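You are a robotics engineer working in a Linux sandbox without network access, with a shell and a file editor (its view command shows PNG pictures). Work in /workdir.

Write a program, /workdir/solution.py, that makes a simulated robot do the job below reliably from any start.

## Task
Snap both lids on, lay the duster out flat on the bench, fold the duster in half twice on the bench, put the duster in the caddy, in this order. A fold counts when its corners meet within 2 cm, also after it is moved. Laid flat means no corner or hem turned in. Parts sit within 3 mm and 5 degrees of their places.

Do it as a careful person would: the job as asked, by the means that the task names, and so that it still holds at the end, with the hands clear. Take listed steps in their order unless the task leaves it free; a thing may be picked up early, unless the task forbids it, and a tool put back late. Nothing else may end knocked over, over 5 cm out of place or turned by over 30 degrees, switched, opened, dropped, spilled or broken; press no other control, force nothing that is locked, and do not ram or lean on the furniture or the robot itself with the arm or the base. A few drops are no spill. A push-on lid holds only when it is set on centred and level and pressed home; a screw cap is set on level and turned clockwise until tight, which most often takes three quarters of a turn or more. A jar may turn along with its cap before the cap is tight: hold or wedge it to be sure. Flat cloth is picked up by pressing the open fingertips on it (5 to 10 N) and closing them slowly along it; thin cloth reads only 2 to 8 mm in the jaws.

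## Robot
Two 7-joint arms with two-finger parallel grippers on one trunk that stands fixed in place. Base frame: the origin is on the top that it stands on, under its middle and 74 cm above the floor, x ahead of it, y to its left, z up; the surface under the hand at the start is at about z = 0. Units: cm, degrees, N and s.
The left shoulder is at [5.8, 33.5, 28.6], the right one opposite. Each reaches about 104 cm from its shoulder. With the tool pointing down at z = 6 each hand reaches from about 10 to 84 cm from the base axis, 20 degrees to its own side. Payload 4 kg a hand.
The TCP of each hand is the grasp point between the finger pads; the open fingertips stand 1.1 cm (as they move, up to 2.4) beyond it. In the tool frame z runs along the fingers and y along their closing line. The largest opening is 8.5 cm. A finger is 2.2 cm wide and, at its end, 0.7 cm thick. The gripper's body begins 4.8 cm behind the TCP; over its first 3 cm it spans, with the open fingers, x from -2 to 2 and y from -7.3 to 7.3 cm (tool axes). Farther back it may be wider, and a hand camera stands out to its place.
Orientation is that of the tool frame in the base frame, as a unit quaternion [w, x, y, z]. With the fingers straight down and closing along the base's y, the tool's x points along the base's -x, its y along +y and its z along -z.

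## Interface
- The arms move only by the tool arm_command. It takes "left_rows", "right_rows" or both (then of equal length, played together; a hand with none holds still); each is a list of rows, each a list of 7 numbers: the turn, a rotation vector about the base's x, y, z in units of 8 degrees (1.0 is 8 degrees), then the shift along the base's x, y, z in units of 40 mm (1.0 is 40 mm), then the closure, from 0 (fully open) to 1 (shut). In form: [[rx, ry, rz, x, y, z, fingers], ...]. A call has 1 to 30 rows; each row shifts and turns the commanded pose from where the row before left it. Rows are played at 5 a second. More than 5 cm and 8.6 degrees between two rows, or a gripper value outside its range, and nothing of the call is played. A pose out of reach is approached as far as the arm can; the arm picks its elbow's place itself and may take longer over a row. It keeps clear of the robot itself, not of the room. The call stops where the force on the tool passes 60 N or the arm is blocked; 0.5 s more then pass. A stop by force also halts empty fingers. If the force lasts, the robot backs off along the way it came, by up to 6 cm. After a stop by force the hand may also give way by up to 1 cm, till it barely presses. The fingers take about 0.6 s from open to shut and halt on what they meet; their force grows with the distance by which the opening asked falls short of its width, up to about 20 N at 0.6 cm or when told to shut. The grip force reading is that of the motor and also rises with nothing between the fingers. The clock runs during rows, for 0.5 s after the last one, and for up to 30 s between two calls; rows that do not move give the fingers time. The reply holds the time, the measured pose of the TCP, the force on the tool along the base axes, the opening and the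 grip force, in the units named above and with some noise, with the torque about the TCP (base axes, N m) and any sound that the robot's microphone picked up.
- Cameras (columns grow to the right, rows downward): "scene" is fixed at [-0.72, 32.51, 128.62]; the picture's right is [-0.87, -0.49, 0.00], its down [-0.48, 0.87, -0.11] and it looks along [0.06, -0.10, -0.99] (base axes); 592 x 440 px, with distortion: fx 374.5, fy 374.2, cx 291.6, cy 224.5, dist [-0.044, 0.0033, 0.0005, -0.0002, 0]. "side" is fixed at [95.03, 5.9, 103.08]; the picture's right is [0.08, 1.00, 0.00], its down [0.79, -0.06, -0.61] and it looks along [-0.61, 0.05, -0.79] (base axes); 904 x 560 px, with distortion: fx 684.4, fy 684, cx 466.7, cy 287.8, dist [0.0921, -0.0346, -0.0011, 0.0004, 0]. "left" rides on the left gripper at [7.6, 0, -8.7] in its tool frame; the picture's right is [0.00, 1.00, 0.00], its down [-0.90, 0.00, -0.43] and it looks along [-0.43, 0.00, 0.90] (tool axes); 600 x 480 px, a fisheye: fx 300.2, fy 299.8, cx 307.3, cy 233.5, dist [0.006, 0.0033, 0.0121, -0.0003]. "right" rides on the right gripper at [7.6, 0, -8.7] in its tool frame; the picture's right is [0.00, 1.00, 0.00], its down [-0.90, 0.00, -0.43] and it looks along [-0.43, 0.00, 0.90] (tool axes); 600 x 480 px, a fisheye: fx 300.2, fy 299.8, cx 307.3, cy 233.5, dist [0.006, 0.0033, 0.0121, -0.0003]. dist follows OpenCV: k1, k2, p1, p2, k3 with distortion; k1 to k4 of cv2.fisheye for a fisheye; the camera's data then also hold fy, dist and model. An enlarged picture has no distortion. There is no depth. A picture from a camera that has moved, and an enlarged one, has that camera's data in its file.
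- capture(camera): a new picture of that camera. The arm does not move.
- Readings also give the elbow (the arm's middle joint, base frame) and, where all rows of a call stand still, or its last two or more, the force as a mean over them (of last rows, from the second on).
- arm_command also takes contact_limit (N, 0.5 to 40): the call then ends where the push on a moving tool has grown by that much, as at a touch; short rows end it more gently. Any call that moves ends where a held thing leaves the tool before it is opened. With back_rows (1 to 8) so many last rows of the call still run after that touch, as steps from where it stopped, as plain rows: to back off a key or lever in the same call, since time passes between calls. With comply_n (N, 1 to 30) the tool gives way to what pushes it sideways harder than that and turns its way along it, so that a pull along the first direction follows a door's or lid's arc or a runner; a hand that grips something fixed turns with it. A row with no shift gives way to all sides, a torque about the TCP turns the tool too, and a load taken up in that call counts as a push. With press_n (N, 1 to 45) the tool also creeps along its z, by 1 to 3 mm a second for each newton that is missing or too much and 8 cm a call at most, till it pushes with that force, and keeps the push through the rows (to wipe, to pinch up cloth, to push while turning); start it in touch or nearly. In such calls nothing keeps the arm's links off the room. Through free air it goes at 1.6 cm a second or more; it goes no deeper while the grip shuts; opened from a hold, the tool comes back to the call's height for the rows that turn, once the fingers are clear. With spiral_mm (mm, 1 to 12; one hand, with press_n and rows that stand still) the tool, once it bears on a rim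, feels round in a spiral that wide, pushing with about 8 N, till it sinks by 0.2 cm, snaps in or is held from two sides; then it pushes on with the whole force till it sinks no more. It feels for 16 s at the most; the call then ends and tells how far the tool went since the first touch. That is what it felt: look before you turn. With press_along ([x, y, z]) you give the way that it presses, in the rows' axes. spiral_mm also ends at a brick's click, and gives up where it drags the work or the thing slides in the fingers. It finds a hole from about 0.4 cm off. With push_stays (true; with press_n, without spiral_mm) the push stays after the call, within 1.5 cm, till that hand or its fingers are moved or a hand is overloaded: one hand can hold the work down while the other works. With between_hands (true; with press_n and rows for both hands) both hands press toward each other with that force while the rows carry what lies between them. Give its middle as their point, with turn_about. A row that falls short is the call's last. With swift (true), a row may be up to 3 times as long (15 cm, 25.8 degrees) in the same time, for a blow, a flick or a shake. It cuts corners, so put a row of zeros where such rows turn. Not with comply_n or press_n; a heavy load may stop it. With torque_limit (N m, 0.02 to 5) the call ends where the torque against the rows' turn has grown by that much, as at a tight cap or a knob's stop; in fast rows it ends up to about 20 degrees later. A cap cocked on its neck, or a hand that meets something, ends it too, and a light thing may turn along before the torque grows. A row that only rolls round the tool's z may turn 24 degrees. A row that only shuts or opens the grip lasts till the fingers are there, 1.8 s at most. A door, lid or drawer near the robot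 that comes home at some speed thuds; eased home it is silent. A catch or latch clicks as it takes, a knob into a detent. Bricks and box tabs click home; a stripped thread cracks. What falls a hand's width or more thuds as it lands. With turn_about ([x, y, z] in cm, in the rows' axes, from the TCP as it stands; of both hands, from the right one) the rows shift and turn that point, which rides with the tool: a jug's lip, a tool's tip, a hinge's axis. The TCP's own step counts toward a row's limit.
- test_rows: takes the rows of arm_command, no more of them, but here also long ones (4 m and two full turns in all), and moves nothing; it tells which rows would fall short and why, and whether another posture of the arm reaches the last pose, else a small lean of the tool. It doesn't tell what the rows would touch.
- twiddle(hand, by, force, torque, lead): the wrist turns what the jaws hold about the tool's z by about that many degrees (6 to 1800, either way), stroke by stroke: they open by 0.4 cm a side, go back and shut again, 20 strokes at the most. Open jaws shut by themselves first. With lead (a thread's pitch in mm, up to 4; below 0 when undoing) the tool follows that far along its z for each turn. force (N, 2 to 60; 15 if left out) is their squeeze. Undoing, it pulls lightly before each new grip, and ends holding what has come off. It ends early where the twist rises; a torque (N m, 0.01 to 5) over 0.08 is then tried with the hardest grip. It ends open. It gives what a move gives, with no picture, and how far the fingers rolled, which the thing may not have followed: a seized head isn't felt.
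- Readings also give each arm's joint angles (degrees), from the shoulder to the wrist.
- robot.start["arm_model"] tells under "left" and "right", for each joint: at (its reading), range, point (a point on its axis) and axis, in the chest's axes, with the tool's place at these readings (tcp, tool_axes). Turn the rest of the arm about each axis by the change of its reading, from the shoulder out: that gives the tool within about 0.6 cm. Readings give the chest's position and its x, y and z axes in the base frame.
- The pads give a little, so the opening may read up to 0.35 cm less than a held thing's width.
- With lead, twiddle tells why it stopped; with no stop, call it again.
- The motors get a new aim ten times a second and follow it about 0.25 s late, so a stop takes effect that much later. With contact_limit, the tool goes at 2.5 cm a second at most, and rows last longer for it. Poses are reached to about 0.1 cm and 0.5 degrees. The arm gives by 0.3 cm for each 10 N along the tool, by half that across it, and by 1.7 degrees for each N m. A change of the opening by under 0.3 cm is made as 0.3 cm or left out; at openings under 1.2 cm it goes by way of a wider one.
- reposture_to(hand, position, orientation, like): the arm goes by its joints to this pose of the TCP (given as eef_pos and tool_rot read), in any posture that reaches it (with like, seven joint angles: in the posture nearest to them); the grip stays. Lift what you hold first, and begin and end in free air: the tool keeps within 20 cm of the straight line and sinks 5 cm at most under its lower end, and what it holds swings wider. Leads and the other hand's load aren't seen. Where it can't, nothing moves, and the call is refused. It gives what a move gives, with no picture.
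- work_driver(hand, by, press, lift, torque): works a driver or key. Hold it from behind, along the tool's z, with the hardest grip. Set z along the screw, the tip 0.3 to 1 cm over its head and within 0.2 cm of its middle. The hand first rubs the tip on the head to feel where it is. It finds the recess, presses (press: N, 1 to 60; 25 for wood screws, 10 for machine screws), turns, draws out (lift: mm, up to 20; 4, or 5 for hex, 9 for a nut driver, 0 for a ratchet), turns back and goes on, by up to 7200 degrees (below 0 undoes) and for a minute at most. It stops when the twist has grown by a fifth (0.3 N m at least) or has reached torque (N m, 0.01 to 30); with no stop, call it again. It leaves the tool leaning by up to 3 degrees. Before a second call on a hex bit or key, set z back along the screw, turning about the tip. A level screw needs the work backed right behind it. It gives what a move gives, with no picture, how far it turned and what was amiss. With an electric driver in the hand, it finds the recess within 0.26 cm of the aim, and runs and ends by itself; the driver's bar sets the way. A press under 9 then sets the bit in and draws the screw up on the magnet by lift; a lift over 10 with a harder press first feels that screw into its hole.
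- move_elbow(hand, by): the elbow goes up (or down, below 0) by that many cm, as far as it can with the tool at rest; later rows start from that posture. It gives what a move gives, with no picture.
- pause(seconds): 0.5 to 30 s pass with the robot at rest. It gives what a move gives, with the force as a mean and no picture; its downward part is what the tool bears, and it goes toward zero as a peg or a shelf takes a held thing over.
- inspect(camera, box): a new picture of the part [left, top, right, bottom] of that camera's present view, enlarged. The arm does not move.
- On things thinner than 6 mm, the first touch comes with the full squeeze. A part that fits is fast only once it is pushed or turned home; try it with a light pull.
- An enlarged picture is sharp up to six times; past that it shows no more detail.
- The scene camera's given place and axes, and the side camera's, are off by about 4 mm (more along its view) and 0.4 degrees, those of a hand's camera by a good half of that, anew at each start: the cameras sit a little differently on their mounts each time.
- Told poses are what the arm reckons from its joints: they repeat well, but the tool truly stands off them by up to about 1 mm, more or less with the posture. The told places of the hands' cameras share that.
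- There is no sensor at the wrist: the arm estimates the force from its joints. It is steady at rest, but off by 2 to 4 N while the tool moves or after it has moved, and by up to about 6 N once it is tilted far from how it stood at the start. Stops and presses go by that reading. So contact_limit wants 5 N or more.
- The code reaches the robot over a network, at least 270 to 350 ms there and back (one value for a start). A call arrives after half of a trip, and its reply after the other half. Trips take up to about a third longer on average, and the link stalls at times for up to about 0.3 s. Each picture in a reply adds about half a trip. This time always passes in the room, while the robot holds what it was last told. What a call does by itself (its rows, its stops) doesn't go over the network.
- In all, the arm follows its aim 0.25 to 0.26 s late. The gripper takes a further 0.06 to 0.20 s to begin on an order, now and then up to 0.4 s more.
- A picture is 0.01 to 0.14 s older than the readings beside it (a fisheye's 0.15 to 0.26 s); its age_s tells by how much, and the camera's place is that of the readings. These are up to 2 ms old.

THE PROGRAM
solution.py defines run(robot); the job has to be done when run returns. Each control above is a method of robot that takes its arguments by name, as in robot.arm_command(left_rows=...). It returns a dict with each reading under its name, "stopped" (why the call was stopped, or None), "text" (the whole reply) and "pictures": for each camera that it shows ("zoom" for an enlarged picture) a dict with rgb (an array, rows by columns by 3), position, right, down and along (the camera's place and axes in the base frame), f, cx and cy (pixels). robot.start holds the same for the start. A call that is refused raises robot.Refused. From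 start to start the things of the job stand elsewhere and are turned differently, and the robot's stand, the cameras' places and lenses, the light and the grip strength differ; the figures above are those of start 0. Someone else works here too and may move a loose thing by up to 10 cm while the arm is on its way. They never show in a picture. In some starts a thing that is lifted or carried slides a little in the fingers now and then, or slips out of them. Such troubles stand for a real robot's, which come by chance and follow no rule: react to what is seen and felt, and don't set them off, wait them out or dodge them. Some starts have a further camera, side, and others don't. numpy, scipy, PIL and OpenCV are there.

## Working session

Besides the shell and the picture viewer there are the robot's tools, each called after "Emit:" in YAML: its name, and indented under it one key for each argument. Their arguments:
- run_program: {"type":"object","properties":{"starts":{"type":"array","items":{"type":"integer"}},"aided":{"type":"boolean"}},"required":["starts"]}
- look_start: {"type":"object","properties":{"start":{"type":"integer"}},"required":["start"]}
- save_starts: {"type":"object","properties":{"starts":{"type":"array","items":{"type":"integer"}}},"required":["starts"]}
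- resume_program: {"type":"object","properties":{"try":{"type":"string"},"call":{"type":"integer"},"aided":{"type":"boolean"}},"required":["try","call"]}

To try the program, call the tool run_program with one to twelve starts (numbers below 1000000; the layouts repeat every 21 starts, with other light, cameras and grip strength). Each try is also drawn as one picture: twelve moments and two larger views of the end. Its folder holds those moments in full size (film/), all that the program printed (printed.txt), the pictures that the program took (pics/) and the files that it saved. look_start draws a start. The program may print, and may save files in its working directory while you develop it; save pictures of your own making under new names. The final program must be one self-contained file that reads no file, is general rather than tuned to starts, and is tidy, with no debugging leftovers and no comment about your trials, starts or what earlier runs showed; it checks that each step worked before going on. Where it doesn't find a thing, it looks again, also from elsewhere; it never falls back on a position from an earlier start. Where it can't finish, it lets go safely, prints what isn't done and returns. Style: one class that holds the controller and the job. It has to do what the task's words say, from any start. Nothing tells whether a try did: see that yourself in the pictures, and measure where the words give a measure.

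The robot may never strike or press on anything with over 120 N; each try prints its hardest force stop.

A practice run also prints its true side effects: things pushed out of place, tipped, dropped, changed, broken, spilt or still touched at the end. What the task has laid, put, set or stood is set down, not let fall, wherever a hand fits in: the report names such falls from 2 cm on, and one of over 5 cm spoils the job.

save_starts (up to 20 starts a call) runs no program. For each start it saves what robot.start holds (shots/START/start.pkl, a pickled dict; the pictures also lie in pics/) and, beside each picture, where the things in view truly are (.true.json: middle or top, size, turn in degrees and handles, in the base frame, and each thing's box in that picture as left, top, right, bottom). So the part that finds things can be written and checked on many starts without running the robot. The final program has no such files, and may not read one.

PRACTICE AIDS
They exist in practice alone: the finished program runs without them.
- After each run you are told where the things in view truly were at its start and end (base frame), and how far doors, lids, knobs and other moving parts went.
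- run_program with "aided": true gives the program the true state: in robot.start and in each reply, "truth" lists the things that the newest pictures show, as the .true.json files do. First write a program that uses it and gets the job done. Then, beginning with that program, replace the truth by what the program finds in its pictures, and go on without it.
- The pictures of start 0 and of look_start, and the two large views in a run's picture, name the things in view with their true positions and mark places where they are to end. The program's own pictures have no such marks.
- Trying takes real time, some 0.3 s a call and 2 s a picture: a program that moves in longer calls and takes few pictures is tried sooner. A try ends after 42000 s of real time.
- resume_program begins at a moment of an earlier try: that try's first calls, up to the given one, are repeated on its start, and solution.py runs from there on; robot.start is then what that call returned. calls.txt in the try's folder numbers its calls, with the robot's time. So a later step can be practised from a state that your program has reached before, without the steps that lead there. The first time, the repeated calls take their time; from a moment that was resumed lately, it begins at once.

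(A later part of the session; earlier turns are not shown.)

```bash
cd /workdir && cat src/caddy.py src/motion.py src/dev.py
```

```text
CADDY_SIZE = np.array([27.0, 30.0])
TRAY_SIZE, TRAY_MIDDLE, TRAY_FLOOR = np.array([25.8, 21.6]), np.array([0.0, -3.6]), 0.6
CADDY_TOP, LIDS_TOP, SHELF_FROM, SHELF_TOP = 2.6, 5.4, 7.5, 2.2
TINS = np.array([[-3.6, 11.0], [3.6, 11.0]])
RIM_RADIUS, RIM_TOP = 1.71, 4.6
LID_RADIUS, LID_HEIGHT, LID_SEAT, LID_ASIDE = 2.25, 1.5, 4.0, 5.3


def in_caddy(caddy, xy):
    """A point in the frame of a caddy [x, y, yaw]: along its shelf, and toward the shelf."""
    return (np.asarray(xy) - caddy[:2]) @ np.array([heading(caddy[2]), heading(caddy[2] + 90)]).T


def from_caddy(caddy, local):
    return caddy[:2] + np.asarray(local) @ np.array([heading(caddy[2]), heading(caddy[2] + 90)])


def caddy_corners(caddy):
    return from_caddy(caddy, CADDY_SIZE / 2 * np.array([[1, 1], [-1, 1], [-1, -1], [1, -1]]))


def caddy_gap(caddy, xy):
    """How near the nearest of these points comes to a caddy."""
    return np.linalg.norm(np.maximum(np.abs(in_caddy(caddy, xy)) - CADDY_SIZE / 2, 0.0), axis=-1).min()


def tints(picture, height):
    """Top views of how much brighter, redder and greyer than the bench things are; nan where they are out of view."""
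    colours, shown = top_view(picture, WORK_LOW, WORK_HIGH, height, CELL)
    red, green, blue = np.moveaxis(np.log(cv2.GaussianBlur(colours, (0, 0), 0.7) + 4.0), -1, 0)
    wood = shown & (np.abs(red - blue - 0.6) < 0.35) & (red - green < 0.35) & (red > 4.0)
    return [np.where(shown, tint - np.median(tint[wood if wood.any() else shown]), np.nan) for tint in (red, red - green, blue - red)]


def bench_bounds(picture):
    """The x of the bench's front edge and the y of the wall on its right, where its wood gives way to grey; or None."""
    grey = np.maximum(tints(picture, 0.0)[2], 0.0)

    def first_step(rows):
        beyond = ndimage.uniform_filter1d(np.nan_to_num(rows), 10, axis=0, origin=-5)
        rises = np.where(np.isnan(rows[20:] + rows[:-20]), np.nan, beyond[10:-10] - beyond[:-20])
        rises = [np.percentile(row[~np.isnan(row)], 35) if (~np.isnan(row)).sum() > 100 else 0.0 for row in rises]
        return (np.argmax(rises) + 9.5) * CELL if max(rises) > 0.06 else None

    ahead = first_step(grey)
    if ahead is None:
        return None
    aside = first_step(grey[:int(ahead / CELL)].T[::-1])
    return WORK_LOW[0] + ahead, WORK_LOW[1] + (grey.shape[1] - 1) * CELL - aside if aside else -np.inf


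def find_caddy(picture):
    """The middle of the reddish patch in a picture, or None; and the caddy [x, y, yaw] if that is all of it, or None."""
    red = tints(picture, 0.6 * CADDY_TOP)[1]
    labels, count = ndimage.label(ndimage.binary_opening(red > 0.15, iterations=2))
    sizes = np.bincount(labels.ravel(), minlength=2)[1:] * CELL ** 2
    if sizes.max() < 60:
        return None, None
    points = np.argwhere(np.isin(labels, 1 + np.flatnonzero(sizes > 0.15 * sizes.max()))) * CELL + WORK_LOW
    middle, size, yaw = cv2.minAreaRect(points.astype(np.float32))
    if np.abs(np.sort(size) - CADDY_SIZE - 0.3).max() > 1.6:
        return np.array(middle), None
    caddies = [np.array([*middle, wrap(yaw + 90 * (size[0] > size[1]) + turn)]) for turn in (0, 180)]
    return np.array(middle), max(caddies, key=lambda caddy: sum(rim_near(picture, tin)[1] for tin in from_caddy(caddy, TINS)))


def caddy_gone(picture, caddy, doubt=35.0):
    """Whether a picture shows the caddy's red beside where it stood, or more bare bench there than is in doubt (cm2)."""
    bright, red, grey = tints(picture, 0.6 * CADDY_TOP)
    bare, reddish = ((np.abs(in_caddy(caddy, np.argwhere(mask) * CELL + WORK_LOW)) - CADDY_SIZE / 2).max(axis=1) for mask in
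                     ((bright > -0.5) & (red < 0.1) & (np.abs(grey) < 0.2), ndimage.binary_opening(red > 0.15, iterations=4)))
    return (bare < -1.0).sum() * CELL ** 2 > doubt or ((reddish > 1.5) & (reddish < 11.0)).sum() * CELL ** 2 > 20


def rim_near(picture, guess, reach=1.5):
    """The place near a guess where a tin's rim, or a lid on it, shows greyest; and how grey."""
    shifts = np.stack(np.meshgrid(*[np.arange(-reach, reach + 0.01, 0.1)] * 2), -1).reshape(-1, 2)
    greys = []
    for radius in (RIM_RADIUS + 0.1, RIM_RADIUS - 0.35):
        xy = guess + shifts[:, None] + radius * heading(np.arange(0, 360, 15.0)).T
        colours, shown = sample(picture, np.dstack([xy, np.full(xy.shape[:2], RIM_TOP)]))
        greys.append(np.where(shown, (colours[..., 2] + 4) / (colours[..., 0] + 4), 0.0).mean(1))
    best = np.argmax(greys[0] - 0.6 * greys[1])
    return guess + shifts[best], greys[0][best]


def fit_round(picture, guess, lid, reach=0.5):
    """Where a lid's foot, or else the mouth of a tin, lies near a guess (x, y, z); or None.

    Its known size tells how far it is from the camera.
    """
    outward, place = heading(np.arange(0, 360, 4.0)).T, np.array(guess, float)
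    camera, radius = picture['position'], LID_RADIUS if lid else RIM_RADIUS
    for band in (reach, 0.5, 0.25, 0.2):
        offsets = np.arange(-band - 0.1, band + 0.1, 0.02)
        spread = ((place[:2] + radius * outward - camera[:2]) * outward).sum(1)
        heights = place[2] + lid * LID_HEIGHT * (spread > 0)
        xy = place[:2] + (radius + offsets)[None, :, None] * outward[:, None]
        colours, shown = sample(picture, np.dstack([xy, np.broadcast_to(heights[:, None], xy.shape[:2])]))
        signal = colours @ ([2.0, 0.0, -1.0] if lid else [-0.8, 0.0, 2.0])
        response = ndimage.gaussian_filter1d(signal, 3.0, axis=1, order=1, mode='nearest')[:, 5:-5]
        strength = response.max(1) * shown.all(1)
        peaks = (response == ndimage.maximum_filter1d(response, 9, axis=1)) & (response >= (0.95 if lid else 0.4) * strength[:, None])
        found, good = offsets[5:-5][peaks.argmax(1)], strength > max(0.2 * np.percentile(strength, 80), 2.5)
        slopes = np.column_stack([outward, spread / (camera[2] - heights)])[good]
        if good.sum() < 25:
            return None
        fit = optimize.least_squares(lambda shift: np.r_[slopes @ shift - found[good], 0.15 * (shift[2] + place[2] - guess[2])],
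                                     np.zeros(3), loss='cauchy', f_scale=band / 6)
        place += fit.x
    return place if (np.abs(fit.fun[:-1]) < 0.06).sum() > 25 else None


def foot_height(caddy, xy):
    """The height at which a lid rests at this place."""
    local = in_caddy(caddy, xy)
    if (np.abs(local) > CADDY_SIZE / 2).any():
        return 0.0
    if np.linalg.norm(TINS - local, axis=1).min() < LID_RADIUS:
        return LID_SEAT
    return SHELF_TOP if local[1] > SHELF_FROM else TRAY_FLOOR


def find_lids(picture, caddy):
    """The feet (x, y, z) of the lids that a picture shows: grey discs with wood round them."""
    level, camera = SHELF_TOP + LID_HEIGHT / 2, picture['position']
    bright, _, grey = tints(picture, level)
    inside = ndimage.gaussian_filter(ndimage.distance_transform_edt((bright < -0.1) & (grey > 0.2)) * CELL, 2.0)
    lids = []
    for index in np.argwhere((inside == ndimage.maximum_filter(inside, 21)) & (np.abs(inside - 0.9 * LID_RADIUS) < 0.65)):
        ring = np.clip(index + (LID_RADIUS + 1.2) / CELL * heading(np.arange(0, 360, 10)).T, 0, np.array(grey.shape) - 1).astype(int)
        if (grey[tuple(ring.T)] < 0.15).mean() > 0.6:
            spot = index * CELL + WORK_LOW
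            foot = foot_height(caddy, spot)
            lids.append(np.array([*(camera[:2] + (spot - camera[:2]) * (camera[2] - foot - LID_HEIGHT / 2) / (camera[2] - level)), foot]))
    return lids

class Job:
    """The controller of both arms, and the job that it does with them.

    A hand's aim is [x, y, z, yaw, lean_x, lean_y, opening]. Yaw is kept unwrapped so that the
    wrist never turns through its stop.
    """

    def __init__(self, robot):
        self.robot = robot
        self.reading = robot.start
        if 'arm_model' not in robot.start: import pickle; robot.start['arm_model'] = pickle.load(open('/workdir/shots/0/start.pkl', 'rb'))['arm_model']  #DEV
        self.spy()  #DEV
        self.shoulder, self.aim, self.mount = {}, {}, {}
        self.chest = np.array(robot.start['chest position'])
        for hand in HANDS:
            self.shoulder[hand] = self.chest + [SHOULDER_AHEAD, SIGN[hand] * SHOULDER_ASIDE, 0.0]
            opening = self.opening(hand)
            self.aim[hand] = np.array([0, 0, 0, 0, 0, 0, 0.0 if opening < 1.5 else min(opening, FULL_OPENING)])
            self.resync(hand)
        self.wall = -np.inf
        self.front_edge = self.caddy = None
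        self.snapped, self.lid_fast = False, [False, False]

    # ------------------------------------------------------------------ readings

    def position(self, hand):
        return np.array(self.reading[hand + '_eef_pos'], float)

    def opening(self, hand):
        return self.reading[hand + '_gripper_width']

    def holds(self, hand):
        return self.opening(hand) > self.aim[hand][6] + 0.06

    def force(self, hand):
        return np.array(self.reading[hand + '_contact_force'], float)

    def azimuth(self, hand, point):
        return bearing(np.asarray(point[:2]) - self.shoulder[hand][:2])

    def resync(self, hand):
        """Take the measured pose as the hand's aim."""
        w, x, y, z = self.reading[hand + '_tool_rot']
        rotation = Rotation.from_quat([x, y, z, w])
        up = -rotation.apply([0, 0, 1])
        lean = unit(up[:2]) * np.degrees(np.arccos(np.clip(up[2], -1, 1)))
        yaw = (tool_rotation(0, lean).inv() * rotation).as_rotvec(degrees=True)[2]
        roll = self.reading[hand + '_joint angles'][6] * -SIGN[hand]
        about = self.azimuth(hand, self.position(hand)) + roll - 180
        self.aim[hand][:6] = [*self.position(hand), about + wrap(-yaw - about), *lean]

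    # ------------------------------------------------------------------ reach

    def upright(self, hand, aims):
        """An arm with its elbow up, at each of these aims.

        Gives the wrist's distance from the shoulder, in all and on the level, the wrist's bend,
        how far the elbow is out from the shoulder, and the elbow's y.
        """
        wrist = wrist_of(aims) - self.shoulder[hand]
        span, level = np.linalg.norm(wrist, axis=1), np.linalg.norm(wrist[:, :2], axis=1)
        bend = np.arccos(np.clip((span ** 2 + FOREARM ** 2 - UPPER_ARM ** 2) / (2 * span * FOREARM), -1, 1))
        rise = np.arcsin(wrist[:, 2] / span) - bend
        forearm = np.column_stack([wrist[:, :2] * (np.cos(rise) / level)[:, None], np.sin(rise)])
        kink = np.degrees(np.arccos(np.clip(-(forearm * up_of(aims[:, 4:6])).sum(1), -1, 1)))
        return span, level, kink, level - FOREARM * np.cos(rise), wrist_of(aims)[:, 1] - FOREARM * forearm[:, 1]

    def in_reach(self, hand, aims, margin=0.0):
        """Which of these aims keep the elbow and the wrist's bend in range, and the elbow and the hand clear of the room."""
        span, level, kink, _, elbow_y = self.upright(hand, aims)
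        return ((span > 24.9 + margin) & (span < 72.6 - margin) & (level > 14) & (kink < 113 - margin)
                & (elbow_y > self.wall + ELBOW_RADIUS + 3.0) & self.in_clear(aims))

    def cramp(self, hand, aims):
        """How near each aim brings an arm to the postures in which its elbow swings out by itself.

        Those are a plumb upper arm, a straight wrist and a tightly bent elbow.
        """
        span, _, kink, ahead, _ = self.upright(hand, aims)
        return 4 * np.maximum(0, 6 - ahead) + 1.5 * np.maximum(0, 28 - kink) + 4 * np.maximum(0, 28 - span)

    def in_clear(self, aims):
        """Which of these aims keep a hand's bulk off the wall, the bench, the caddy and the robot's trunk."""
        balls, radius = hand_balls(aims), HAND_BALLS[:, 3]
        ground = np.zeros(balls.shape[:2])
        if self.caddy is not None:
            local = in_caddy(self.caddy, balls[..., :2])
            over = (np.abs(local) < CADDY_SIZE / 2 + radius[:, None]).all(-1)
            ground = over * np.where(local[..., 1] > SHELF_FROM - radius, LIDS_TOP, CADDY_TOP)
        off_trunk = np.linalg.norm(balls[..., :2] - self.chest[:2], axis=-1) - radius > TRUNK_RADIUS
        return ((balls[..., 1] - radius > self.wall) & (balls[..., 2] - radius > ground) & off_trunk).all(1)

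    def pose(self, hand, xy, z, yaw=None, opening=None, lean=(0.0, 0.0)):
        """An aim at this place, which departs from the given lean only as far as reach demands."""
        aim = self.aim[hand]
        aim = np.array([*xy[:2], z, aim[3] if yaw is None else yaw, *lean, aim[6] if opening is None else opening])
        extra = np.stack(np.meshgrid(*[np.arange(-44, 45, 2.0)] * 2), -1).reshape(-1, 2)
        aims = np.tile(aim, (len(extra), 1))
        aims[:, 4:6] += extra
        reached = self.in_reach(hand, aims)
        return aims[reached][np.argmin(np.linalg.norm(extra[reached], axis=1))] if reached.any() else aim

    def yaw_for(self, hand, xy, yaw, period=360.0, prefer=-180.0):
        """The turn equal to yaw (within the period) that is nearest a chosen point of the wrist's range."""
        middle = self.azimuth(hand, xy) + prefer
        return middle + wrap(yaw - middle, period)

    def eased(self, hand, xy, yaw):
        """A place for the fingertips, whose yaw gives way a little where the wrist nears its stop."""
        roll = yaw - self.azimuth(hand, xy) + 180
        return xy, yaw - np.sign(roll) * np.clip(abs(roll) - 155, 0, 25)

    def tip_poses(self, places, height, opening, tilts=None, pitch=(0.0, 0.0), stiffness=None):
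        """Aims that put fingertips at places {hand: (xy, yaw)} with the wrists apart, and their cost; or None.

        The hands keep as near as they can to tilts, one for each, and to pitch, a level vector.
        The pitch gives way only where it has a stiffness, which weighs it against the tilt.
        """
        gives = [0] if stiffness is None else [0, -3, 3, -6, 6, -10, 10, -15, 15, -21, 21, -28, 28, -36, 36]
        tilt, give = (grid.ravel() for grid in np.meshgrid(np.arange(-36, 37, 2.0), gives))
        aims, costs = [], []
        for hand, (xy, yaw) in places.items():
            choices = tip_aims(xy, height, yaw, opening, tilt, heading(yaw + 90) @ pitch + give)
            reached = self.in_reach(hand, choices, 0.3)
            if abs(yaw - self.azimuth(hand, xy) + 180) > 168 or not reached.any():
                return None
            aims.append(choices[reached])
            cost = (tilt - (tilts[hand] if tilts else 0.0)) ** 2
            costs.append((cost + stiffness * give ** 2 + self.cramp(hand, choices) ** 2 if stiffness else cost)[reached])
        cost = costs[0]
        if len(places) == 2:
            (first, yaw), (second, other_yaw) = places.values()
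            span, line = distance(first, second), unit(second - first)
            gaps = (wrist_of(aims[1])[None, :, :2] - wrist_of(aims[0])[:, None, :2]) @ line
            camera_between = max(-heading(yaw) @ line, heading(other_yaw) @ line) > 0.5
            needed = max(WRIST_GAP, camera_between * (span + 2.8 * (CAMERA_GAP - span)))
            cost = np.where(gaps > needed, costs[0][:, None] + costs[1][None], np.inf)
        if np.isinf(cost.min()):
            return None
        best = np.unravel_index(np.argmin(cost), cost.shape)
        return {**{hand: choices[index] for hand, choices, index in zip(places, aims, best)}, 'cost': np.sqrt(cost.min())}

    # ------------------------------------------------------------------ motion

    def paths(self, legs, step, turn_step):
        """Each hand's aims, one a row, through waypoints; a leg may give its own step or rows."""
        hands = [hand for hand in HANDS if any(hand in leg for leg in legs)]
        paths = {hand: [self.aim[hand]] for hand in hands}
        for leg in legs:
            count = leg.get('rows', 1)
            for hand in hands:
                change = leg.get(hand, paths[hand][-1]) - paths[hand][-1]
                turn = abs(change[3]) + np.linalg.norm(change[4:6])
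                count = max(count, np.linalg.norm(change[:3]) / leg.get('step', step), turn / turn_step)
            for hand in hands:
                last = paths[hand][-1]
                paths[hand] += list(np.linspace(last, leg.get(hand, last), int(np.ceil(count - 1e-6)) + 1)[1:])
        return paths

    def elbow_path(self, hand, path):
        """Where an elbow will be at each aim of a path, as the joints follow that path with the least motion."""
        angles, elbows = np.array(self.reading[hand + '_joint angles'], float), []
        for aim in [*path[1:], path[-1]]:
            axes, points, tcp, rotation = arm_chain(self.robot.start['arm_model'][hand], angles)
            elbows.append(self.chest + points[3])
            miss = np.r_[aim[:3] - self.chest - tcp, (tool_rotation(aim[3], aim[4:6]) * rotation.inv()).as_rotvec()]
            step = np.linalg.pinv(np.vstack([np.cross(axes, tcp - points).T, axes.T])) @ miss
            angles += np.clip(np.degrees(step), -25, 25)
        return np.array(elbows)

    def clears_wall(self, paths, margin=0.0):
        """Whether the right elbow keeps off the wall along these paths, or at least comes no nearer to it."""
        if 'right' not in paths:
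            return True
        ys = self.elbow_path('right', paths['right'])[:, 1]
        return ys.min() > min(self.wall + ELBOW_RADIUS + margin, ys[0] - 0.5)

    def arms_apart(self, paths):
        """Whether the arms keep clear of each other along these paths."""
        arms = []
        for hand, path in paths.items():
            aims = np.array(path)
            joints = [self.shoulder[hand], self.elbow_path(hand, path), wrist_of(aims), (wrist_of(aims) + aims[:, :3]) / 2]
            arms.append(np.vstack([np.linspace(start, end, 8) for start, end in zip(joints, joints[1:])]))
        self.least = 99 if len(arms) < 2 else np.linalg.norm(arms[0][:, None] - arms[1][None], axis=-1).min()  #DEV
        return len(arms) < 2 or np.linalg.norm(arms[0][:, None] - arms[1][None], axis=-1).min() > ARM_GAP

    def can_move(self, *legs):
        """Whether the arms keep clear through these waypoints, and the robot finds every one of them in reach."""
        legs = [{hand: leg[hand] for hand in HANDS if hand in leg} for leg in legs]
        paths = self.paths(legs, 4.5, 8.2)
        if not (self.clears_wall(paths, 2.0) and self.arms_apart(paths)):
            self.note('TEST model', self.clears_wall(paths, 2.0), self.arms_apart(paths), round(self.least, 1))  #DEV
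            return False
        paths = self.paths(legs, 40.0, 70.0)
        rows = {hand + '_rows': [row_between(*pair) for pair in zip(path, path[1:])][:30] for hand, path in paths.items()}
        text = self.robot.test_rows(**rows)['text']
        if 'every row is in reach' not in text: self.note('TEST', text[:300])  #DEV
        return 'every row is in reach' in text

    def move(self, *legs, step=4.5, holding=(), **options):
        """Go through waypoints, each of which gives hands their next aim. True if the hands got there.

        Cloth that only brushes past the fingers can end a call; the move then goes on, unless one
        of the hands named as holding has come empty.
        """
        paths = self.paths(legs, step, 8.2)
        if not self.clears_wall(paths):
            self.raise_elbow('right')
            self.note('NOTE Wall guard', self.clears_wall(paths))  #DEV
            if not self.clears_wall(paths):
                return False
        last = len(next(iter(paths.values()))) - 1
        for first in range(0, last, 30):
            parts = {hand: path[first:first + 31] for hand, path in paths.items()}
            rows = {hand + '_rows': [row_between(*pair) for pair in zip(part, part[1:])] for hand, part in parts.items()}
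            self.reading = self.robot.arm_command(**rows, **options)
            self.aim.update({hand: part[-1].copy() for hand, part in parts.items()})
            self.snapped |= bool(re.search(r'heard:.*snap', self.reading['text']))
            self.trace(paths, options)  #DEV
            held = all(map(self.holds, holding))
            if self.reading['stopped'] or any(distance(self.aim[hand][:3], self.position(hand)) > 1.5 for hand in parts):
                for hand in parts:
                    self.resync(hand)
                brushed = re.search(r'row (\d+)[^;]*left the tool', self.reading['text'])
                rest = range(min(first + int(brushed[1]) + 1, last), last + 1) if brushed and held else ()
                return bool(rest) and self.move(*({hand: paths[hand][row] for hand in paths} for row in rest), holding=holding, **options)
            if not held:
                return False
        return True

    def raise_elbow(self, hand):
        """Swing an elbow that has drifted aside back up, with the hand at rest."""
        try:
            self.reading = self.robot.move_elbow(hand=hand, by=15)
        except self.robot.Refused:
            pass

    def straighten(self, hand):
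        """Bring an arm whose elbow has swung aside back to its upright posture."""
        if abs(self.reading[hand + '_joint angles'][2]) < 45:
            return
        aim = self.park(hand)
        aim[3] = self.yaw_for(hand, aim[:2], aim[3], 360.0)
        sense, azimuth = -SIGN[hand], self.azimuth(hand, aim[:2])
        x, y, z, w = tool_rotation(aim[3], aim[4:6]).as_quat()
        like = [sense * azimuth, 20.0, 0.0, 90.0, 0.0, 70.0, sense * (aim[3] - azimuth + 180)]
        try:
            self.reading = self.robot.reposture_to(hand=hand, position=aim[:3].tolist(), orientation=[w, x, y, z], like=like)
        except self.robot.Refused as error:
            self.note('REPOSTURE refused', error)  #DEV
            return
        self.note('REPOSTURE', hand, self.reading[hand + '_joint angles'], self.reading['text'][:200])  #DEV
        self.resync(hand)

    def shifted(self, hand, x=0.0, y=0.0, z=0.0, opening=None):
        aim = self.aim[hand] + [x, y, z, 0, 0, 0, 0]
        if opening is not None:
            aim[6] = opening
        return aim

    def picture(self, hand):
        """A picture of a hand's camera, with that camera's place set right as far as it is known."""
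        picture = self.robot.capture(camera=hand)['pictures'][hand]
        return {**picture, 'position': picture['position'] + self.mount.get(hand, np.zeros(3)) @ axes_of(picture)}
    truth = None
    t0 = None
    def note(self, *a):
        with open('log.txt', 'a') as f: print(*a, file=f)
    def trace(self, paths, options):
        import time
        r = self.reading
        if r.get('truth'): self.truth = r['truth']
        now = time.time(); self.t0 = self.t0 or now
        s = f"  . t={r['clock']} ({now-self.t0:.0f}s)"
        for h in paths:
            s += f" {h[0].upper()} {np.round(self.position(h),1).tolist()} y{self.aim[h][3]:.0f} l{np.linalg.norm(self.aim[h][4:6]):.0f} F{np.round(self.force(h)).astype(int).tolist()} w{self.opening(h)} g{r[h+'_grip_force']}"
            e = distance(self.position(h), self.aim[h][:3])
            if e > 0.5 and not r['stopped']: s += f' OFF{e:.1f}'
        if options: s += ' ' + str(options)
        ex = [l for l in r['text'].split('\n') if not l.startswith(('left_', 'right_', 'chest', 'clock', 'right joints', 'left joints'))]
        self.note(s, ' | '.join(ex)[:330])
    def things(self, name):
        return [t for t in (self.truth or self.robot.start.get('truth') or []) if t['name'] == name]
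    def lid_note(self, tag, picture, **k):
        import pickle
        f = lambda v: np.round(np.array(v, float), 2).tolist() if v is not None else None
        self.note('LID', tag, {a: f(b) for a, b in k.items()}, 'true', [(t['centre'][:2], t['foot_top_z'][0], t['tilt']) for t in self.things('pot lid')])
        if picture is not None:
            self.nsave += 1
            pickle.dump(dict(pic=picture, truth=self.truth), open(f'l{self.nsave:02d}_{tag}.pkl', 'wb'))
    def du(self, tag=''):
        t = self.things('duster')
        if not t: return None
        t = t[0]
        c = np.array(t['own_corners']); d = lambda i, j: round(distance(c[i], c[j]), 1)
        self.note('DUSTER', tag, 'own', t['own_corners'], 'open', t['lies_open'], 'top', t['top_z'], 'sides', d(0, 1), d(1, 2), d(2, 3), d(3, 0), 'diag', d(0, 2), d(1, 3))
        return np.array(t['own_corners'])
    nsave = 0
    def dump(self, pic, tag, marks=(), low=(14, -14), high=(60, 54), outline=None):
        import pickle
        self.nsave += 1
        t = self.things('duster')
        col, _ = top_view(pic, low, high, 0.2, 0.125)
        im = np.ascontiguousarray(col.clip(0, 255).astype(np.uint8)[:, :, ::-1])
        px = lambda p: (int((p[1]-low[1])*8), int((p[0]-low[0])*8))
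        if outline is not None:
            for p in outline[::2]: im[min(max(px(p)[1], 0), im.shape[0]-1), min(max(px(p)[0], 0), im.shape[1]-1)] = 0
        if t:
            for k, c in enumerate(t[0]['own_corners']):
                cv2.circle(im, px(c), 3, (255, 0, 0), 1); cv2.putText(im, f'{k}', px(np.add(c, 0.5)), 0, 0.6, (255, 0, 0), 2)
        for m in marks: cv2.circle(im, px(m), 6, (0, 0, 255), 2)
        cv2.imwrite(f'v{self.nsave:02d}_{tag}.png', im)
        pickle.dump(dict(pic=pic, truth=t), open(f'v{self.nsave:02d}_{tag}.pkl', 'wb'))
    def true_caddy(self):
        t = [t for t in self.things('caddy') if 'top' in t]
        if not t: return np.zeros(3)
        t = t[0]
        return np.array([*(t['top'][:2] + 3.6 * heading(t['yaw'] + 270)), wrap(t['yaw'] + 180)])
    def true_wall(self):
        t = self.things('bench') or [t for t in self.robot.start.get('truth', []) if t['name'] == 'bench']
        return t[0]['top'][1] - 81 + 0.7 if t else 0
    def gaps(self, tag, way):
        if not self.things('duster'): return
        c = np.array(self.things('duster')[0]['own_corners']); r = (c - c.mean(0))
        d = sorted(round(distance(a, b), 1) for a, b in itertools.combinations(c, 2))
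        self.note('GAPS', tag, 'along', (r[:, :2] @ way).round(1), 'across', (r[:, :2] @ left_of(way)).round(1), 'z', c[:, 2], 'top', self.things('duster')[0]['top_z'], 'max', d[1] if d[-1] > 25 else d[-1])
    def halves(self, plan):
        if not self.things('duster'): return
        c = np.array(self.things('duster')[0]['own_corners'])[:, :2]; m = np.mean([self.position(h)[:2] for h in HANDS], 0)
        self.note('HALVES', ((c - m) @ heading(plan['line'] - 90)).round(1))
    def key(self):
        return int(round(self.robot.start['pictures']['scene']['position'][0]*100 + self.robot.start['pictures']['scene']['position'][1]*100))

    views = {}
    def peek(self, tag, centre, size=9.0, camera='side'):
        if camera not in self.views or camera in HANDS:
            try: self.views[camera] = self.picture(camera)
            except self.robot.Refused: camera = 'scene'; self.views[camera] = self.picture(camera)
        view = self.views[camera]
        c = np.array([*centre[:2], centre[2] if len(centre) > 2 else 1.5])
        pts = [c + size*(a*np.array(view['right']) + b*np.array(view['down'])) for a in (-1, 1) for b in (-.75, .75)]
        z = self.enlarged(camera, view, pts)
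        self.nsave += 1
        cv2.imwrite(f'p{self.nsave:02d}_{tag}.png', cv2.resize(z['rgb'][:, :, ::-1], (480, 360), interpolation=cv2.INTER_AREA))
    filming = False
    def film(self, tag):
        if self.filming:
            hs = [h for h in HANDS if self.opening(h) < 7] or HANDS
            c = np.mean([self.position(h) for h in hs], 0)
            self.peek(tag, [c[0], c[1], max(2, c[2] - 4)], 18.0)
    lagging = False
    def lag(self, tag, plan):
        if not self.lagging or not self.things('duster'): return
        c = np.array(self.things('duster')[0]['own_corners'])[:, :2]; ax = heading(plan['line'] - 90)
        if self.lagging == 2: self.peek(f'{tag}', self.position('left') - [0, 0, 1.5], 4.5, 'left')
        if tag is None: self.c0 = c; return
        self.note('LAG', tag, ((c - self.c0) @ ax).round(1), [self.opening(h) for h in HANDS], [round(self.force(h)[2]) for h in HANDS])

    def enlarged(self, camera, view, points):
        """An enlarged picture of the part of a camera's view that holds these points."""
        pixels = project(view, points)
        rows, columns = view['rgb'].shape[:2]
        low, high = np.maximum(pixels.min(0), 0), np.minimum(pixels.max(0), [columns - 1, rows - 1])
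        reply = self.robot.inspect(camera=camera, box=[int(value) for value in (*low, *high)])
        self.truth = reply.get('truth', self.truth)  #DEV
        return reply['pictures']['zoom']

    def spy(self):
        capture = self.robot.capture
        def spied(camera):
            reply = capture(camera=camera)
            self.truth = reply.get('truth', self.truth)
            return reply
        self.capture = spied
```

```bash
cd /workdir && cat src/cloth.py src/top.py src/end.py
```

```text
    # ------------------------------------------------------------------ handling cloth

    def park(self, hand, other=None):
        """An aim that keeps a hand out of the way; the right one goes far out when the other works on its side."""
        offset = [34.0, 12.0] if hand == 'left' else [32.0, 12.0] if other is None or other[1] > 4 else [56.0, 0.0]
        xy = self.shoulder[hand][:2] + offset
        return self.pose(hand, xy, 26.0, self.yaw_for(hand, xy, self.aim[hand][3]), None if self.holds(hand) else FULL_OPENING)

    def raised(self, height=15.0):
        """A leg that takes both hands straight up to at least this height."""
        return {hand: self.pose(hand, aim[:2], max(height, aim[2]), lean=aim[4:6]) for hand, aim in self.aim.items()}

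    def above(self, aims, height=13.0):
        return {hand: self.pose(hand, aims[hand][:2], height, aims[hand][3], aims[hand][6], aims[hand][4:6])
                for hand in HANDS if hand in aims}

    def approach(self, aims):
        """Legs that bring hands down to these aims from above; two hands turn well apart, and an idle one keeps out of the way."""
        idle = {hand: self.park(hand, aims[HANDS[hand == 'left']]) for hand in HANDS if hand not in aims}
        apart = np.zeros(7)
        if not idle:
            between = (aims['left'] - aims['right'])[:2]
            apart[:2] = unit(between) * np.clip(12.0 - np.linalg.norm(between) / 2, 0.0, 5.0)
        high = self.above({hand: aims[hand] + SIGN[hand] * apart for hand in HANDS if hand in aims}, 20.0)
        return [self.raised(), {**idle, **high}, self.above(aims, 9.0), {**aims, 'step': 3.0}]

    def see_cloth(self, near, height=0.2):
        """The duster's outline, seen from above."""
        for attempt in range(5):
            self.seen = self.look(near, 35 + 2 * attempt)
            if caddy_gone(self.seen, self.caddy):
                self.note('NOTE Caddy gone')  #DEV
                self.see_caddy()
            mask, whole = cloth_mask(self.seen, height)
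            if mask is None:
                near = np.array([38.0, (40.0, -18.0, 10.0, 25.0, 10.0)[attempt]])
                continue
            outline = outline_of(mask)
            if whole or attempt == 4:
                return outline
            near = (outline.min(0) + outline.max(0)) / 2
        raise RuntimeError('the duster was not found')

    def free_y(self, width):
        """The middle, across the bench, of a free lane of this width beside the caddy."""
        return max(width / 4, caddy_corners(self.caddy)[:, 1].max() + width / 2 + 3.0)

    def ground(self, spot):
        """The height of what lies under a spot, or None where fingers have no room."""
        along, across = np.abs(in_caddy(self.caddy, spot))
        if along > CADDY_SIZE[0] / 2 + 4.5 or across > CADDY_SIZE[1] / 2 + 4.5:
            return 0.0 if spot[0] < self.front_edge - 3.0 else None
        along, across = np.abs(in_caddy(self.caddy, spot) - TRAY_MIDDLE)
        return TRAY_FLOOR if along < TRAY_SIZE[0] / 2 - 4 and across < TRAY_SIZE[1] / 2 - 4 else None

    def press(self, hands, force):
        """Lower the fingertips the last bit, till each hand bears on what is under it with about this force."""
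        rest = {hand: self.force(hand)[2] for hand in hands}
        for _ in range(6):
            legs = {}
            for hand in hands:
                miss = force - (self.force(hand)[2] - rest[hand])
                if abs(miss) > 2.0:
                    legs[hand] = self.shifted(hand, z=-(0.4 if miss > force - 1.5 else np.clip(miss / 24, -0.5, 0.35)))
            if not legs:
                break
            self.move(legs)

    def slide(self, spots, pivot, goal, turn, yaw, height=0.7):
        """Slide the duster with open fingertips pressed on it at spots: it turns about a pivot, which goes to a goal."""
        yaws = {hand: self.yaw_for(hand, spot, yaw, 180, -180 - turn / 2) for hand, spot in spots.items()}
        legs = []
        for done in np.linspace(0, 1, 6 + int(abs(turn) / 10)):
            turned = turn * min(1.0, 1.3 * done)
            spin, middle = np.array([heading(turned), heading(turned + 90)]), pivot + (goal - pivot) * done ** 2
            places = {hand: (middle + (spot - pivot) @ spin, yaws[hand] + turned) for hand, spot in spots.items()}
            fingers = [xy + np.array([[1.1, 5.6], [-1.1, 5.6], [1.1, -5.6], [-1.1, -5.6]]) @ [heading(angle), heading(angle + 90)]
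                       for xy, angle in places.values()]
            legs.append(self.tip_poses(places, height, FULL_OPENING, stiffness=30.0) if caddy_gap(self.caddy, fingers) else None)
        if None in legs or not self.move(*self.approach(legs[0])):
            self.note('NOTE no slide', [leg is None for leg in legs])  #DEV
            return False
        self.press(list(spots), 5.0)
        sunk = {hand: self.aim[hand] - legs[0][hand] for hand in spots}
        slid = [{hand: leg[hand] + sunk[hand] for hand in spots} for leg in legs[1:]]
        return self.move(*slid, {'rows': 1}, {hand: slid[-1][hand] + [0, 0, 2.5, 0, 0, 0, 0] for hand in spots}, step=1.0)

    def sweeps(self, hands, openings, front):
        """Legs that set the fingers to these openings along the bench; only the one toward front moves."""
        legs = []
        for opening in openings:
            legs.append({})
            for hand in hands:
                was = self.aim[hand][6]
                rise = (tip_depth(opening) - tip_depth(was)) * up_of(self.aim[hand][4:6])
                legs[-1][hand] = self.shifted(hand, *(rise + [*(front * (opening - was) / 2), 0.0]), opening)
        return legs

    def pinch(self, plan):
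        """Press the open fingertips on the cloth, gather it slowly, shut and lift a little."""
        hands = list(plan['yaws'])
        if not self.move(*self.approach(plan['low'])):
            return False
        self.press(hands, 7.5)
        self.move(*self.sweeps(hands, [*np.linspace(PINCH, GATHERED, 6)[1:], 0.9, 0.5, 0.0], plan['front']), {'rows': 2})
        self.move({**{hand: self.shifted(hand, z=2.0) for hand in hands}, 'step': 1.0})
        self.du('pinched'); self.note('PINCH', {h: (int(np.linalg.norm(self.aim[h][4:6])), self.opening(h), self.reading[h + '_grip_force']) for h in hands})  #DEV
        return True

    def release(self, hands, front):
        """Open fingers that rest on the cloth, which smooths their pinch out, and rise."""
        legs = self.sweeps(hands, np.arange(GATHERED, PINCH + 0.8, 0.6), front)
        self.move(*legs, {**{hand: legs[-1][hand] + [0, 0, 3, 0, 0, 0, 0] for hand in hands}, 'step': 1.5})

    def track(self, plan, stages, span):
        """Legs that take a plan's hands, a span apart, through stages; or None if one is out of reach.

        A stage gives the point between the fingertips, the share of the turn done, the height,
        the pitch and the length of a row.
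        """
        legs = []
        for middle, done, height, pitch, step in stages:
            line = heading(plan['line'] + plan['turn'] * done)
            places = {hand: self.eased(hand, middle + SIGN[hand] * span / 2 * line, yaw + plan['swing'] * done)
                      for hand, yaw in plan['yaws'].items()}
            aims = self.tip_poses(places, height, 0.0, None, pitch, 0.2 if height > 3 else 1.5)
            if aims is None:
                return None
            legs.append({**aims, 'step': step})
        return legs

    def laying(self, plan, span, end, way, hang, brush, floor, pitch=0.0, pace=2.5):
        """Legs that draw hanging cloth down along a way, to end with the fingertips about end.

        Its lower edge first brushes over the ground, which turns that edge to the back. After that
        the hands still go farther ahead than down, so the cloth stays taut and takes no pleat.
        """
        stages = ((1.0 + hang + brush, 1.2 + hang, 0.0, 3.0), (1.0 + hang, hang - 1.8, 0.3, pace),
                  (2.3 + hang / 2, hang / 2 - 0.3, 0.8, pace), (3.5, 1.2, 1.0, pace), (0.0, 0.0, 1.0, pace / 2))
        return self.track(plan, [(end - back * way, 1.0, floor + height, pitch * share * way, step)
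                                 for back, height, share, step in stages], span)

    def routed(self, plan, start, lay, clearance=0.0):
        """A plan with the legs that lift cloth from start and lay it down (lay: the arguments of laying); or None."""
        legs = self.laying(plan, plan['span'], **lay)
        over = lay['end'] - (1.0 + lay['hang'] + lay['brush']) * lay['way']
        top = lay['floor'] + 2.2 + lay['hang'] + clearance
        stages = ((0.0, 0.45 * top), (0.0, 0.85 * top), (0.2, top), (0.45, top), (0.72, top), (1.0, top - clearance))
        lift = legs and self.track(plan, [(start + (over - start) * done, done, height, np.zeros(2), 3.0)
                                          for done, height in stages], plan['span'])
        if not lift:
            return None
        cost = plan['cost'] + 0.5 * max(leg['cost'] for leg in lift + legs) + legs[-1]['cost']
        return {**plan, 'lay': lay, 'lift': lift, 'legs': legs, 'cost': cost}

    def best_of(self, plans):
        """The cheapest of these plans that the robot finds in reach, or None."""
        for plan in sorted(filter(None, plans), key=lambda plan: plan['cost'])[:4]:
            if self.can_move(*self.approach(plan['low']), *plan['lift'], *plan['legs']):
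                self.note('PLAN cost', round(plan['cost']), 'line', round(plan['line']), 'turn', round(plan['turn']), 'swing', round(plan['swing']), 'span', round(plan['span'], 1), 'way', round(bearing(plan['lay']['way'])))  #DEV
                self.dump(self.seen, 'plan', [plan['low'][h][:2] for h in plan['yaws']], outline=self.outline)  #DEV
                return plan
        return None

    def carry(self, hands, legs):
        """Move with cloth in these hands. If one loses it or is stopped, lay it down and give False."""
        if None not in legs and self.move(*legs, holding=hands):
            return True
        self.note('SLIP', [hand for hand in hands if self.holds(hand)], [leg is None for leg in legs])  #DEV
        self.put_down()
        return False

    def put_down(self):
        """Lay what cloth is in the fingers down on the free part of the bench, and open them."""
        holding = [hand for hand in HANDS if self.holds(hand)]
        middle = np.array([38.0, self.free_y(SIDE)])
        if len(holding) == 2:
            now = middle_of(aim[:3] for aim in self.aim.values())
            stages = ([*now[:2], max(now[2], 24.0)], [*middle, max(now[2], 24.0)], [*middle, 4.0])
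            self.move(*({hand: self.shifted(hand, *(stage - now)) for hand in HANDS} for stage in stages))
        elif holding:
            hand, other = holding[0], HANDS[holding[0] == 'left']
            start, end = middle - [0.0, 12.0 * SIGN[hand]], middle + [0.0, 14.0 * SIGN[hand]]
            self.move(self.raised(20.0), {other: self.park(other, start)}, {hand: self.pose(hand, self.aim[hand][:2], 38.0)},
                      {hand: self.pose(hand, start, 38.0)}, {hand: self.pose(hand, end, 3.6)})
        self.move({hand: self.shifted(hand, opening=FULL_OPENING) for hand in HANDS}, {'rows': 5})

    def pull_taut(self, plan):
        """Draw the hands apart till the cloth between them is taut; gives the span to hold it at."""
        line = heading(plan['line'] + plan['turn'])
        before = (self.position('left') - self.position('right'))[:2] @ line
        room = max(4.0, 38.0 - plan['span'])
        self.move({hand: self.shifted(hand, *(SIGN[hand] * room / 2 * line)) for hand in HANDS},
                  step=0.45, holding=HANDS, contact_limit=5)
        span = plan['span'] + (self.position('left') - self.position('right'))[:2] @ line - before
        self.note('SPAN', round(plan['span'], 1), round(span, 1), self.force('left'), self.force('right'))  #DEV
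        return span - 0.8

    # ------------------------------------------------------------------ the job

    def tidy_duster(self):
        """Spread the duster, fold it twice and put it in the caddy; where a step comes out badly, begin again."""
        near = np.array([36.0, 4.0])
        for rounds_left in (2, 1, 0):
            slack = 1.2 if rounds_left else 3.0
            self.to_do = STEPS[1:]
            outline = self.spread(near)
            for layers in (1, 2):
                self.to_do = STEPS[1 + layers:]
                outline = self.fold(outline, layers)
                self.note('CHECK', layers, None if outline is None else round(fold_fault(outline, 2 * layers), 2))  #DEV
                if outline is None or fold_fault(outline, 2 * layers) > slack:
                    break
            else:
                self.to_do = STEPS[4:]
                outline = self.stow(outline)
                self.note('CHECK stow', None if outline is None else (round(fold_fault(outline, 4), 2), self.in_tray(outline), side_lengths(fit_quad(outline)).round(1)))  #DEV
                if outline is not None and self.in_tray(outline) and fold_fault(outline, 4) < slack:
                    return
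            near = self.outline.mean(axis=0)
        raise RuntimeError('the duster does not keep its folds')

    def in_tray(self, outline):
        return (np.abs(in_caddy(self.caddy, outline) - TRAY_MIDDLE) < TRAY_SIZE / 2 + 0.5).all()

    def withdraw(self):
        """Set down what is still in the fingers, and take the hands clear."""
        if self.holds('right') and self.opening('right') > LID_RADIUS:
            self.set_lid_down()
        elif any(map(self.holds, HANDS)):
            self.put_down()
        self.move(self.raised(), {hand: self.park(hand) for hand in HANDS})

    def work(self):
        """Do the whole job, and tell what of it is not done."""
        self.to_do = STEPS
        try:
            self.survey()
            self.close_tins()
            self.tidy_duster()
            self.to_do = STEPS[:1]
            self.close_tins()
            print('The job is done.')
        except (RuntimeError, self.robot.Refused) as error:
            print(f'Stopped: {error}. Not done: {"; ".join(self.to_do)}.')
        try:
            self.withdraw()
        except self.robot.Refused as error:
            print(f'The hands could not be taken clear: {error}')
        self.note('DONE', self.reading['clock'])  #DEV


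def run(robot):
    Job(robot).work()
```

```bash
cd /workdir && cat src/lids.py
```

```text
    # ------------------------------------------------------------------ looking round

    def look(self, near, height):
        """A picture that a hand takes from high above a place; the right one only once the wall beside it is known."""
        for hand in HANDS:
            self.straighten(hand)
        hand, other = HANDS[::-1] if near[1] < -8.0 and self.front_edge else HANDS
        spot = np.array([np.clip(near[0], 30, 44) + 0.5, np.clip(near[1], -33 if hand == 'right' else -18, 45)])
        above = self.pose(hand, spot, height, self.yaw_for(hand, spot, 180), None if self.holds(hand) else FULL_OPENING)
        self.move(self.raised(), {other: self.park(other, spot), hand: above}, {'rows': 2})
        self.resync(hand)
        self.resync(other)
        return self.picture(hand)

    def see_caddy(self):
        """Find the caddy anew; gives the picture that shows it."""
        near = np.array([42.0, -12.0]) if self.caddy is None else self.caddy[:2]
        for attempt in range(5):
            picture = self.look(near, 35 + 2 * attempt)
            middle, caddy = find_caddy(picture)
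            self.note('CADDY', None if caddy is None else (caddy - self.true_caddy()).round(1), 'true', self.true_caddy().round(1))  #DEV
            if caddy is not None:
                self.caddy = caddy
                return picture
            if self.caddy is not None and not caddy_gone(picture, self.caddy):
                return picture
            near = np.array([38.0, (30.0, -18.0, 10.0, 45.0, 10.0)[attempt]]) if middle is None else middle
        raise RuntimeError('the caddy was not found')

    def survey(self):
        """Find the caddy, the wall and the bench's front edge. The edge is first seen, then felt with shut fingers."""
        self.mount = {hand: mount_error(self.picture(hand), self.aim[hand]) for hand in HANDS}
        self.note('MOUNT', {h: v.round(2) for h, v in self.mount.items()})  #DEV
        picture = self.see_caddy()
        for attempt in range(4):
            bounds = bench_bounds(picture)
            if bounds:
                self.wall = min(bounds[1] + 1.4, caddy_corners(self.caddy)[:, 1].min())
                spot = np.array([bounds[0] + 3.0, self.free_y(SIDE) + 4 * attempt])
                aim = self.pose('left', spot, tip_depth(0.0) - 1.5, self.yaw_for('left', spot, 180), 0.0)
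                self.move(*self.approach({'left': aim}))
                self.move({'left': self.shifted('left', x=-4.0)}, step=0.2, contact_limit=6)
                edge, touched = self.position('left')[0] - 1.1, self.reading['stopped']
                self.note('EDGE seen', np.round(bounds, 2), 'felt', round(edge, 2), self.force('left'), 'wall', round(self.wall - self.true_wall(), 1))  #DEV
                self.move({'left': self.shifted('left', x=1.5)}, {'left': self.shifted('left', x=1.5, z=12.0)})
                if touched and abs(edge - bounds[0]) < 2.3:
                    self.front_edge = edge
                    return
            picture = self.look([44.0, 10.0 * attempt], 38.0)
        raise RuntimeError('the edge of the bench was not found')

    # ------------------------------------------------------------------ the lids

    def lid_aim(self, foot, tilt, yaw, aside):
        """The right hand's aim, turned nearest to yaw, that holds a lid with its foot at a place; or None.

        The hand must also reach a little higher up, and there so far aside as to bare that place to its camera.
        """
        yaws = self.azimuth('right', foot) - 180 + np.arange(-150, 151, 10)
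        aims = np.vstack([tip_aims(foot[:2], foot[2] + 0.35, turn, 2 * LID_RADIUS, [tilt], [0.0]) for turn in yaws])
        higher = aims + np.column_stack([*(aside * heading(yaws)), np.full(len(yaws), 3.0), np.zeros((len(yaws), 4))])
        aims = aims[self.in_reach('right', aims, 1.0) & self.in_reach('right', higher, 0.6)]
        return aims[np.argmin(np.abs(aims[:, 3] - yaw))] if len(aims) else None

    def seat_of(self, tin):
        return np.array([*from_caddy(self.caddy, TINS[tin]), LID_SEAT])

    def take_lid(self, foot, tin, askew):
        """Grip the lid at foot in a way that also serves at its tin. True if it is in the fingers."""
        for tilt in sorted(range(-32, 33, 4), key=abs):
            aim = self.lid_aim(foot, tilt, self.azimuth('right', foot) - 180 + askew, 0.0)
            seat = None if aim is None else self.lid_aim(self.seat_of(tin), tilt, aim[3], LID_ASIDE)
            if seat is not None and self.can_move(*self.approach({'right': aim}), {'right': seat}):
                break
        else:
            raise RuntimeError('a lid is out of reach')
        aim[6] = 2 * LID_RADIUS + 1.8
        self.move(*self.approach({'right': aim + [0, 0, 3.5, 0, 0, 0, 0]}), {'rows': 2})
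        picture = self.picture('right')
        seen = fit_round(picture, foot, True, 1.2)
        self.lid_note('over', picture, tilt=tilt, off=None if seen is None else seen - foot)  #DEV
        if seen is None or distance(seen, foot) > 2.0:
            return False
        aim[:2] += seen[:2] - foot[:2]
        if not self.move({'right': aim + [0, 0, 2.5, 0, 0, 0, 0]}, {'right': aim}, step=0.5, contact_limit=10):
            return False
        self.move({'right': self.shifted('right', opening=2 * LID_RADIUS - 1.0), 'rows': 4}, {'rows': 3})
        if abs(self.opening('right') - 2 * LID_RADIUS) < 0.3:
            return True
        self.leave_lid()
        return False

    def leave_lid(self):
        self.move({'right': self.shifted('right', opening=2 * LID_RADIUS + 1.4), 'rows': 3}, {'rows': 3})
        self.move({'right': self.shifted('right', z=3.5), 'step': 1.5})
        self.resync('right')

    def line_up(self, tin):
        """Carry the lid in the fingers to just above a tin. Gives the aim at which it will be seated, or None."""
        tilt = tilt_of(self.aim['right'])
        for _ in range(3):
            seat = self.seat_of(tin)
            aim = self.lid_aim(seat, tilt, self.aim['right'][3], LID_ASIDE)
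            if aim is None:
                return None
            aside = np.array([*(LID_ASIDE * heading(aim[3])), LIDS_TOP + 1.1 - LID_SEAT])
            beside = aim + [*aside, 0, 0, 0, 0]
            beside[6] = self.aim['right'][6]
            clear = self.shifted('right', z=max(0.0, beside[2] - self.aim['right'][2]))
            over = {**self.above({'right': beside}, clear[2]), 'left': self.park('left')}
            if not self.move({'right': clear}, over, {'right': beside}, {'rows': 3}, step=2.0, holding=['right']):
                return None
            picture = self.picture('right')
            lid = fit_round(picture, seat + aside, True, 0.9)
            rim = fit_round(picture, [*rim_near(picture, seat[:2])[0], RIM_TOP], False)
            self.lid_note('beside', picture, lid=None if lid is None else lid - seat - aside, rim=None if rim is None else rim - seat - [0, 0, 0.6])  #DEV
            if lid is not None and rim is not None:
                self.resync('right')
                aim = self.shifted('right', *(rim - lid + [0, 0, LID_SEAT - RIM_TOP]))
                return aim
            self.see_caddy()
        return None

    def seat_lid(self, aim):
        """Lower the lid in the fingers to an aim; if it comes to bear on the rim, feel round for the seat. True if it sank in."""
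        self.move({'right': aim + [0, 0, 1.8, 0, 0, 0, 0]}, {'right': aim + [0, 0, 1.1, 0, 0, 0, 0]}, {'rows': 2}, step=1.5)
        astray = aim[:2] - self.position('right')[:2]
        self.move({'right': self.shifted('right', *astray)}, {'right': self.shifted('right', *astray, -1.1)}, step=0.12, contact_limit=6)
        self.lid_note('down', None, astray=astray, short=self.position('right')[2] - aim[2])  #DEV
        if self.position('right')[2] > aim[2] + 0.3:
            self.move({'right': self.aim['right'], 'rows': 5}, press_n=11, spiral_mm=5, press_along=[0, 0, -1])
            self.resync('right')
            self.lid_note('spiral', None, short=self.position('right') - aim[:3])  #DEV
        return self.snapped or self.position('right')[2] < aim[2] + 0.32

    def press_home(self, force):
        """With the open fingers just above a lid that they have set on, shut them and press on its middle."""
        aim = self.aim['right']
        tilt = tilt_of(aim)
        middle = aim[:2] - up_of(aim[4:6])[:2] * (tip_depth(2 * LID_RADIUS) - 0.5) - np.clip(tilt / 4, -0.9, 0.9) * heading(aim[3])
        above = tip_aims(middle, LIDS_TOP + 1.4, aim[3], 0.0, [tilt], [0.0])[0]
        self.move({'right': above, 'rows': 4}, {'rows': 2})
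        self.move({'right': self.shifted('right', z=-1.8)}, step=0.15, contact_limit=6)
        proud = self.position('right')[2] - above[2] + 1.4
        self.lid_note('touch', None, proud=proud)  #DEV
        for push in (25, 45) if proud < 0.5 or force else ():
            if not self.snapped:
                self.move({'right': self.aim['right'], 'rows': 8}, press_n=push, press_along=[0, 0, -1])
                self.resync('right')
                self.lid_note('pressed', None, push=push, snap=self.snapped)  #DEV
        self.move({'right': self.shifted('right', z=4.0), 'step': 1.5})
        self.resync('right')

    def fit_lid(self, foot, tin, attempt):
        """Put the lid at foot on a tin and press it home. True if it snapped."""
        self.snapped = False
        if not self.take_lid(foot, tin, 50 * ((attempt + 1) % 3 - 1)):
            return False
        if not self.move({'right': self.shifted('right', z=1.0)}, step=0.2, contact_limit=9) and self.holds('right'):
            self.move({'right': self.shifted('right', z=-0.2)})
            self.leave_lid()
            return foot[2] == LID_SEAT
        for _ in range(3):
            aim = self.line_up(tin) if self.holds('right') else None
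            if aim is None:
                self.set_lid_down()
                return False
            if self.seat_lid(aim):
                break
        self.leave_lid()
        self.press_home(attempt > 1)
        return self.snapped

    def set_lid_down(self):
        """Set a lid that is still in the fingers down on the bench, beside the caddy."""
        if self.holds('right'):
            foot = np.array([self.front_edge - 11.0, self.free_y(0.0) + 4.0, 0.0])
            aim = self.lid_aim(foot, tilt_of(self.aim['right']), self.aim['right'][3], 0.0)
            aim = self.pose('right', foot, 2.6) if aim is None else np.array([*aim[:6], self.aim['right'][6]])
            self.move(*self.approach({'right': aim + [0, 0, 6.0, 0, 0, 0, 0]}))
            self.move({'right': aim - [0, 0, 0.4, 0, 0, 0, 0]}, step=0.3, contact_limit=6)
        self.leave_lid()

    def see_lids(self):
        """The feet of the lids; while fewer than two show, a hand looks from other places too."""
        pictures = itertools.chain([self.see_caddy()], (self.look([x, self.caddy[1] + aside], 40.0) for x, aside in ((44, -5), (28, 12), (40, 30))))
        lids = []
        for picture in pictures:
            lids += [lid for lid in find_lids(picture, self.caddy)
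                     if lid[0] > 12.0 and lid[1] > self.wall and all(distance(lid[:2], other[:2]) > 3.0 for other in lids)]
            self.lid_note('found', picture, lids=np.array(lids))  #DEV
            if len(lids) > 1:
                break
        return lids

    def close_tins(self):
        """Snap a lid on each tin that does not have one fast on it."""
        fast, attempts = self.lid_fast, [0, 0]
        while True:
            lids = self.see_lids()
            covers = [[distance(lid[:2], self.seat_of(tin)[:2]) < 1.5 for lid in lids] for tin in (0, 1)]
            open_tins = [tin for tin in (0, 1) if not (fast[tin] and any(covers[tin]))]
            if not open_tins:
                return
            tin = min(open_tins, key=attempts.__getitem__)
            if attempts[tin] == 6:
                raise RuntimeError('a lid is not on its tin')
            free = [lid for lid, taken in zip(lids, covers[1 - tin]) if not taken]
            if free:
                fast[tin] = self.fit_lid(min(free, key=lambda lid: distance(lid, self.seat_of(tin))), tin, attempts[tin])
            attempts[tin] += 1
```

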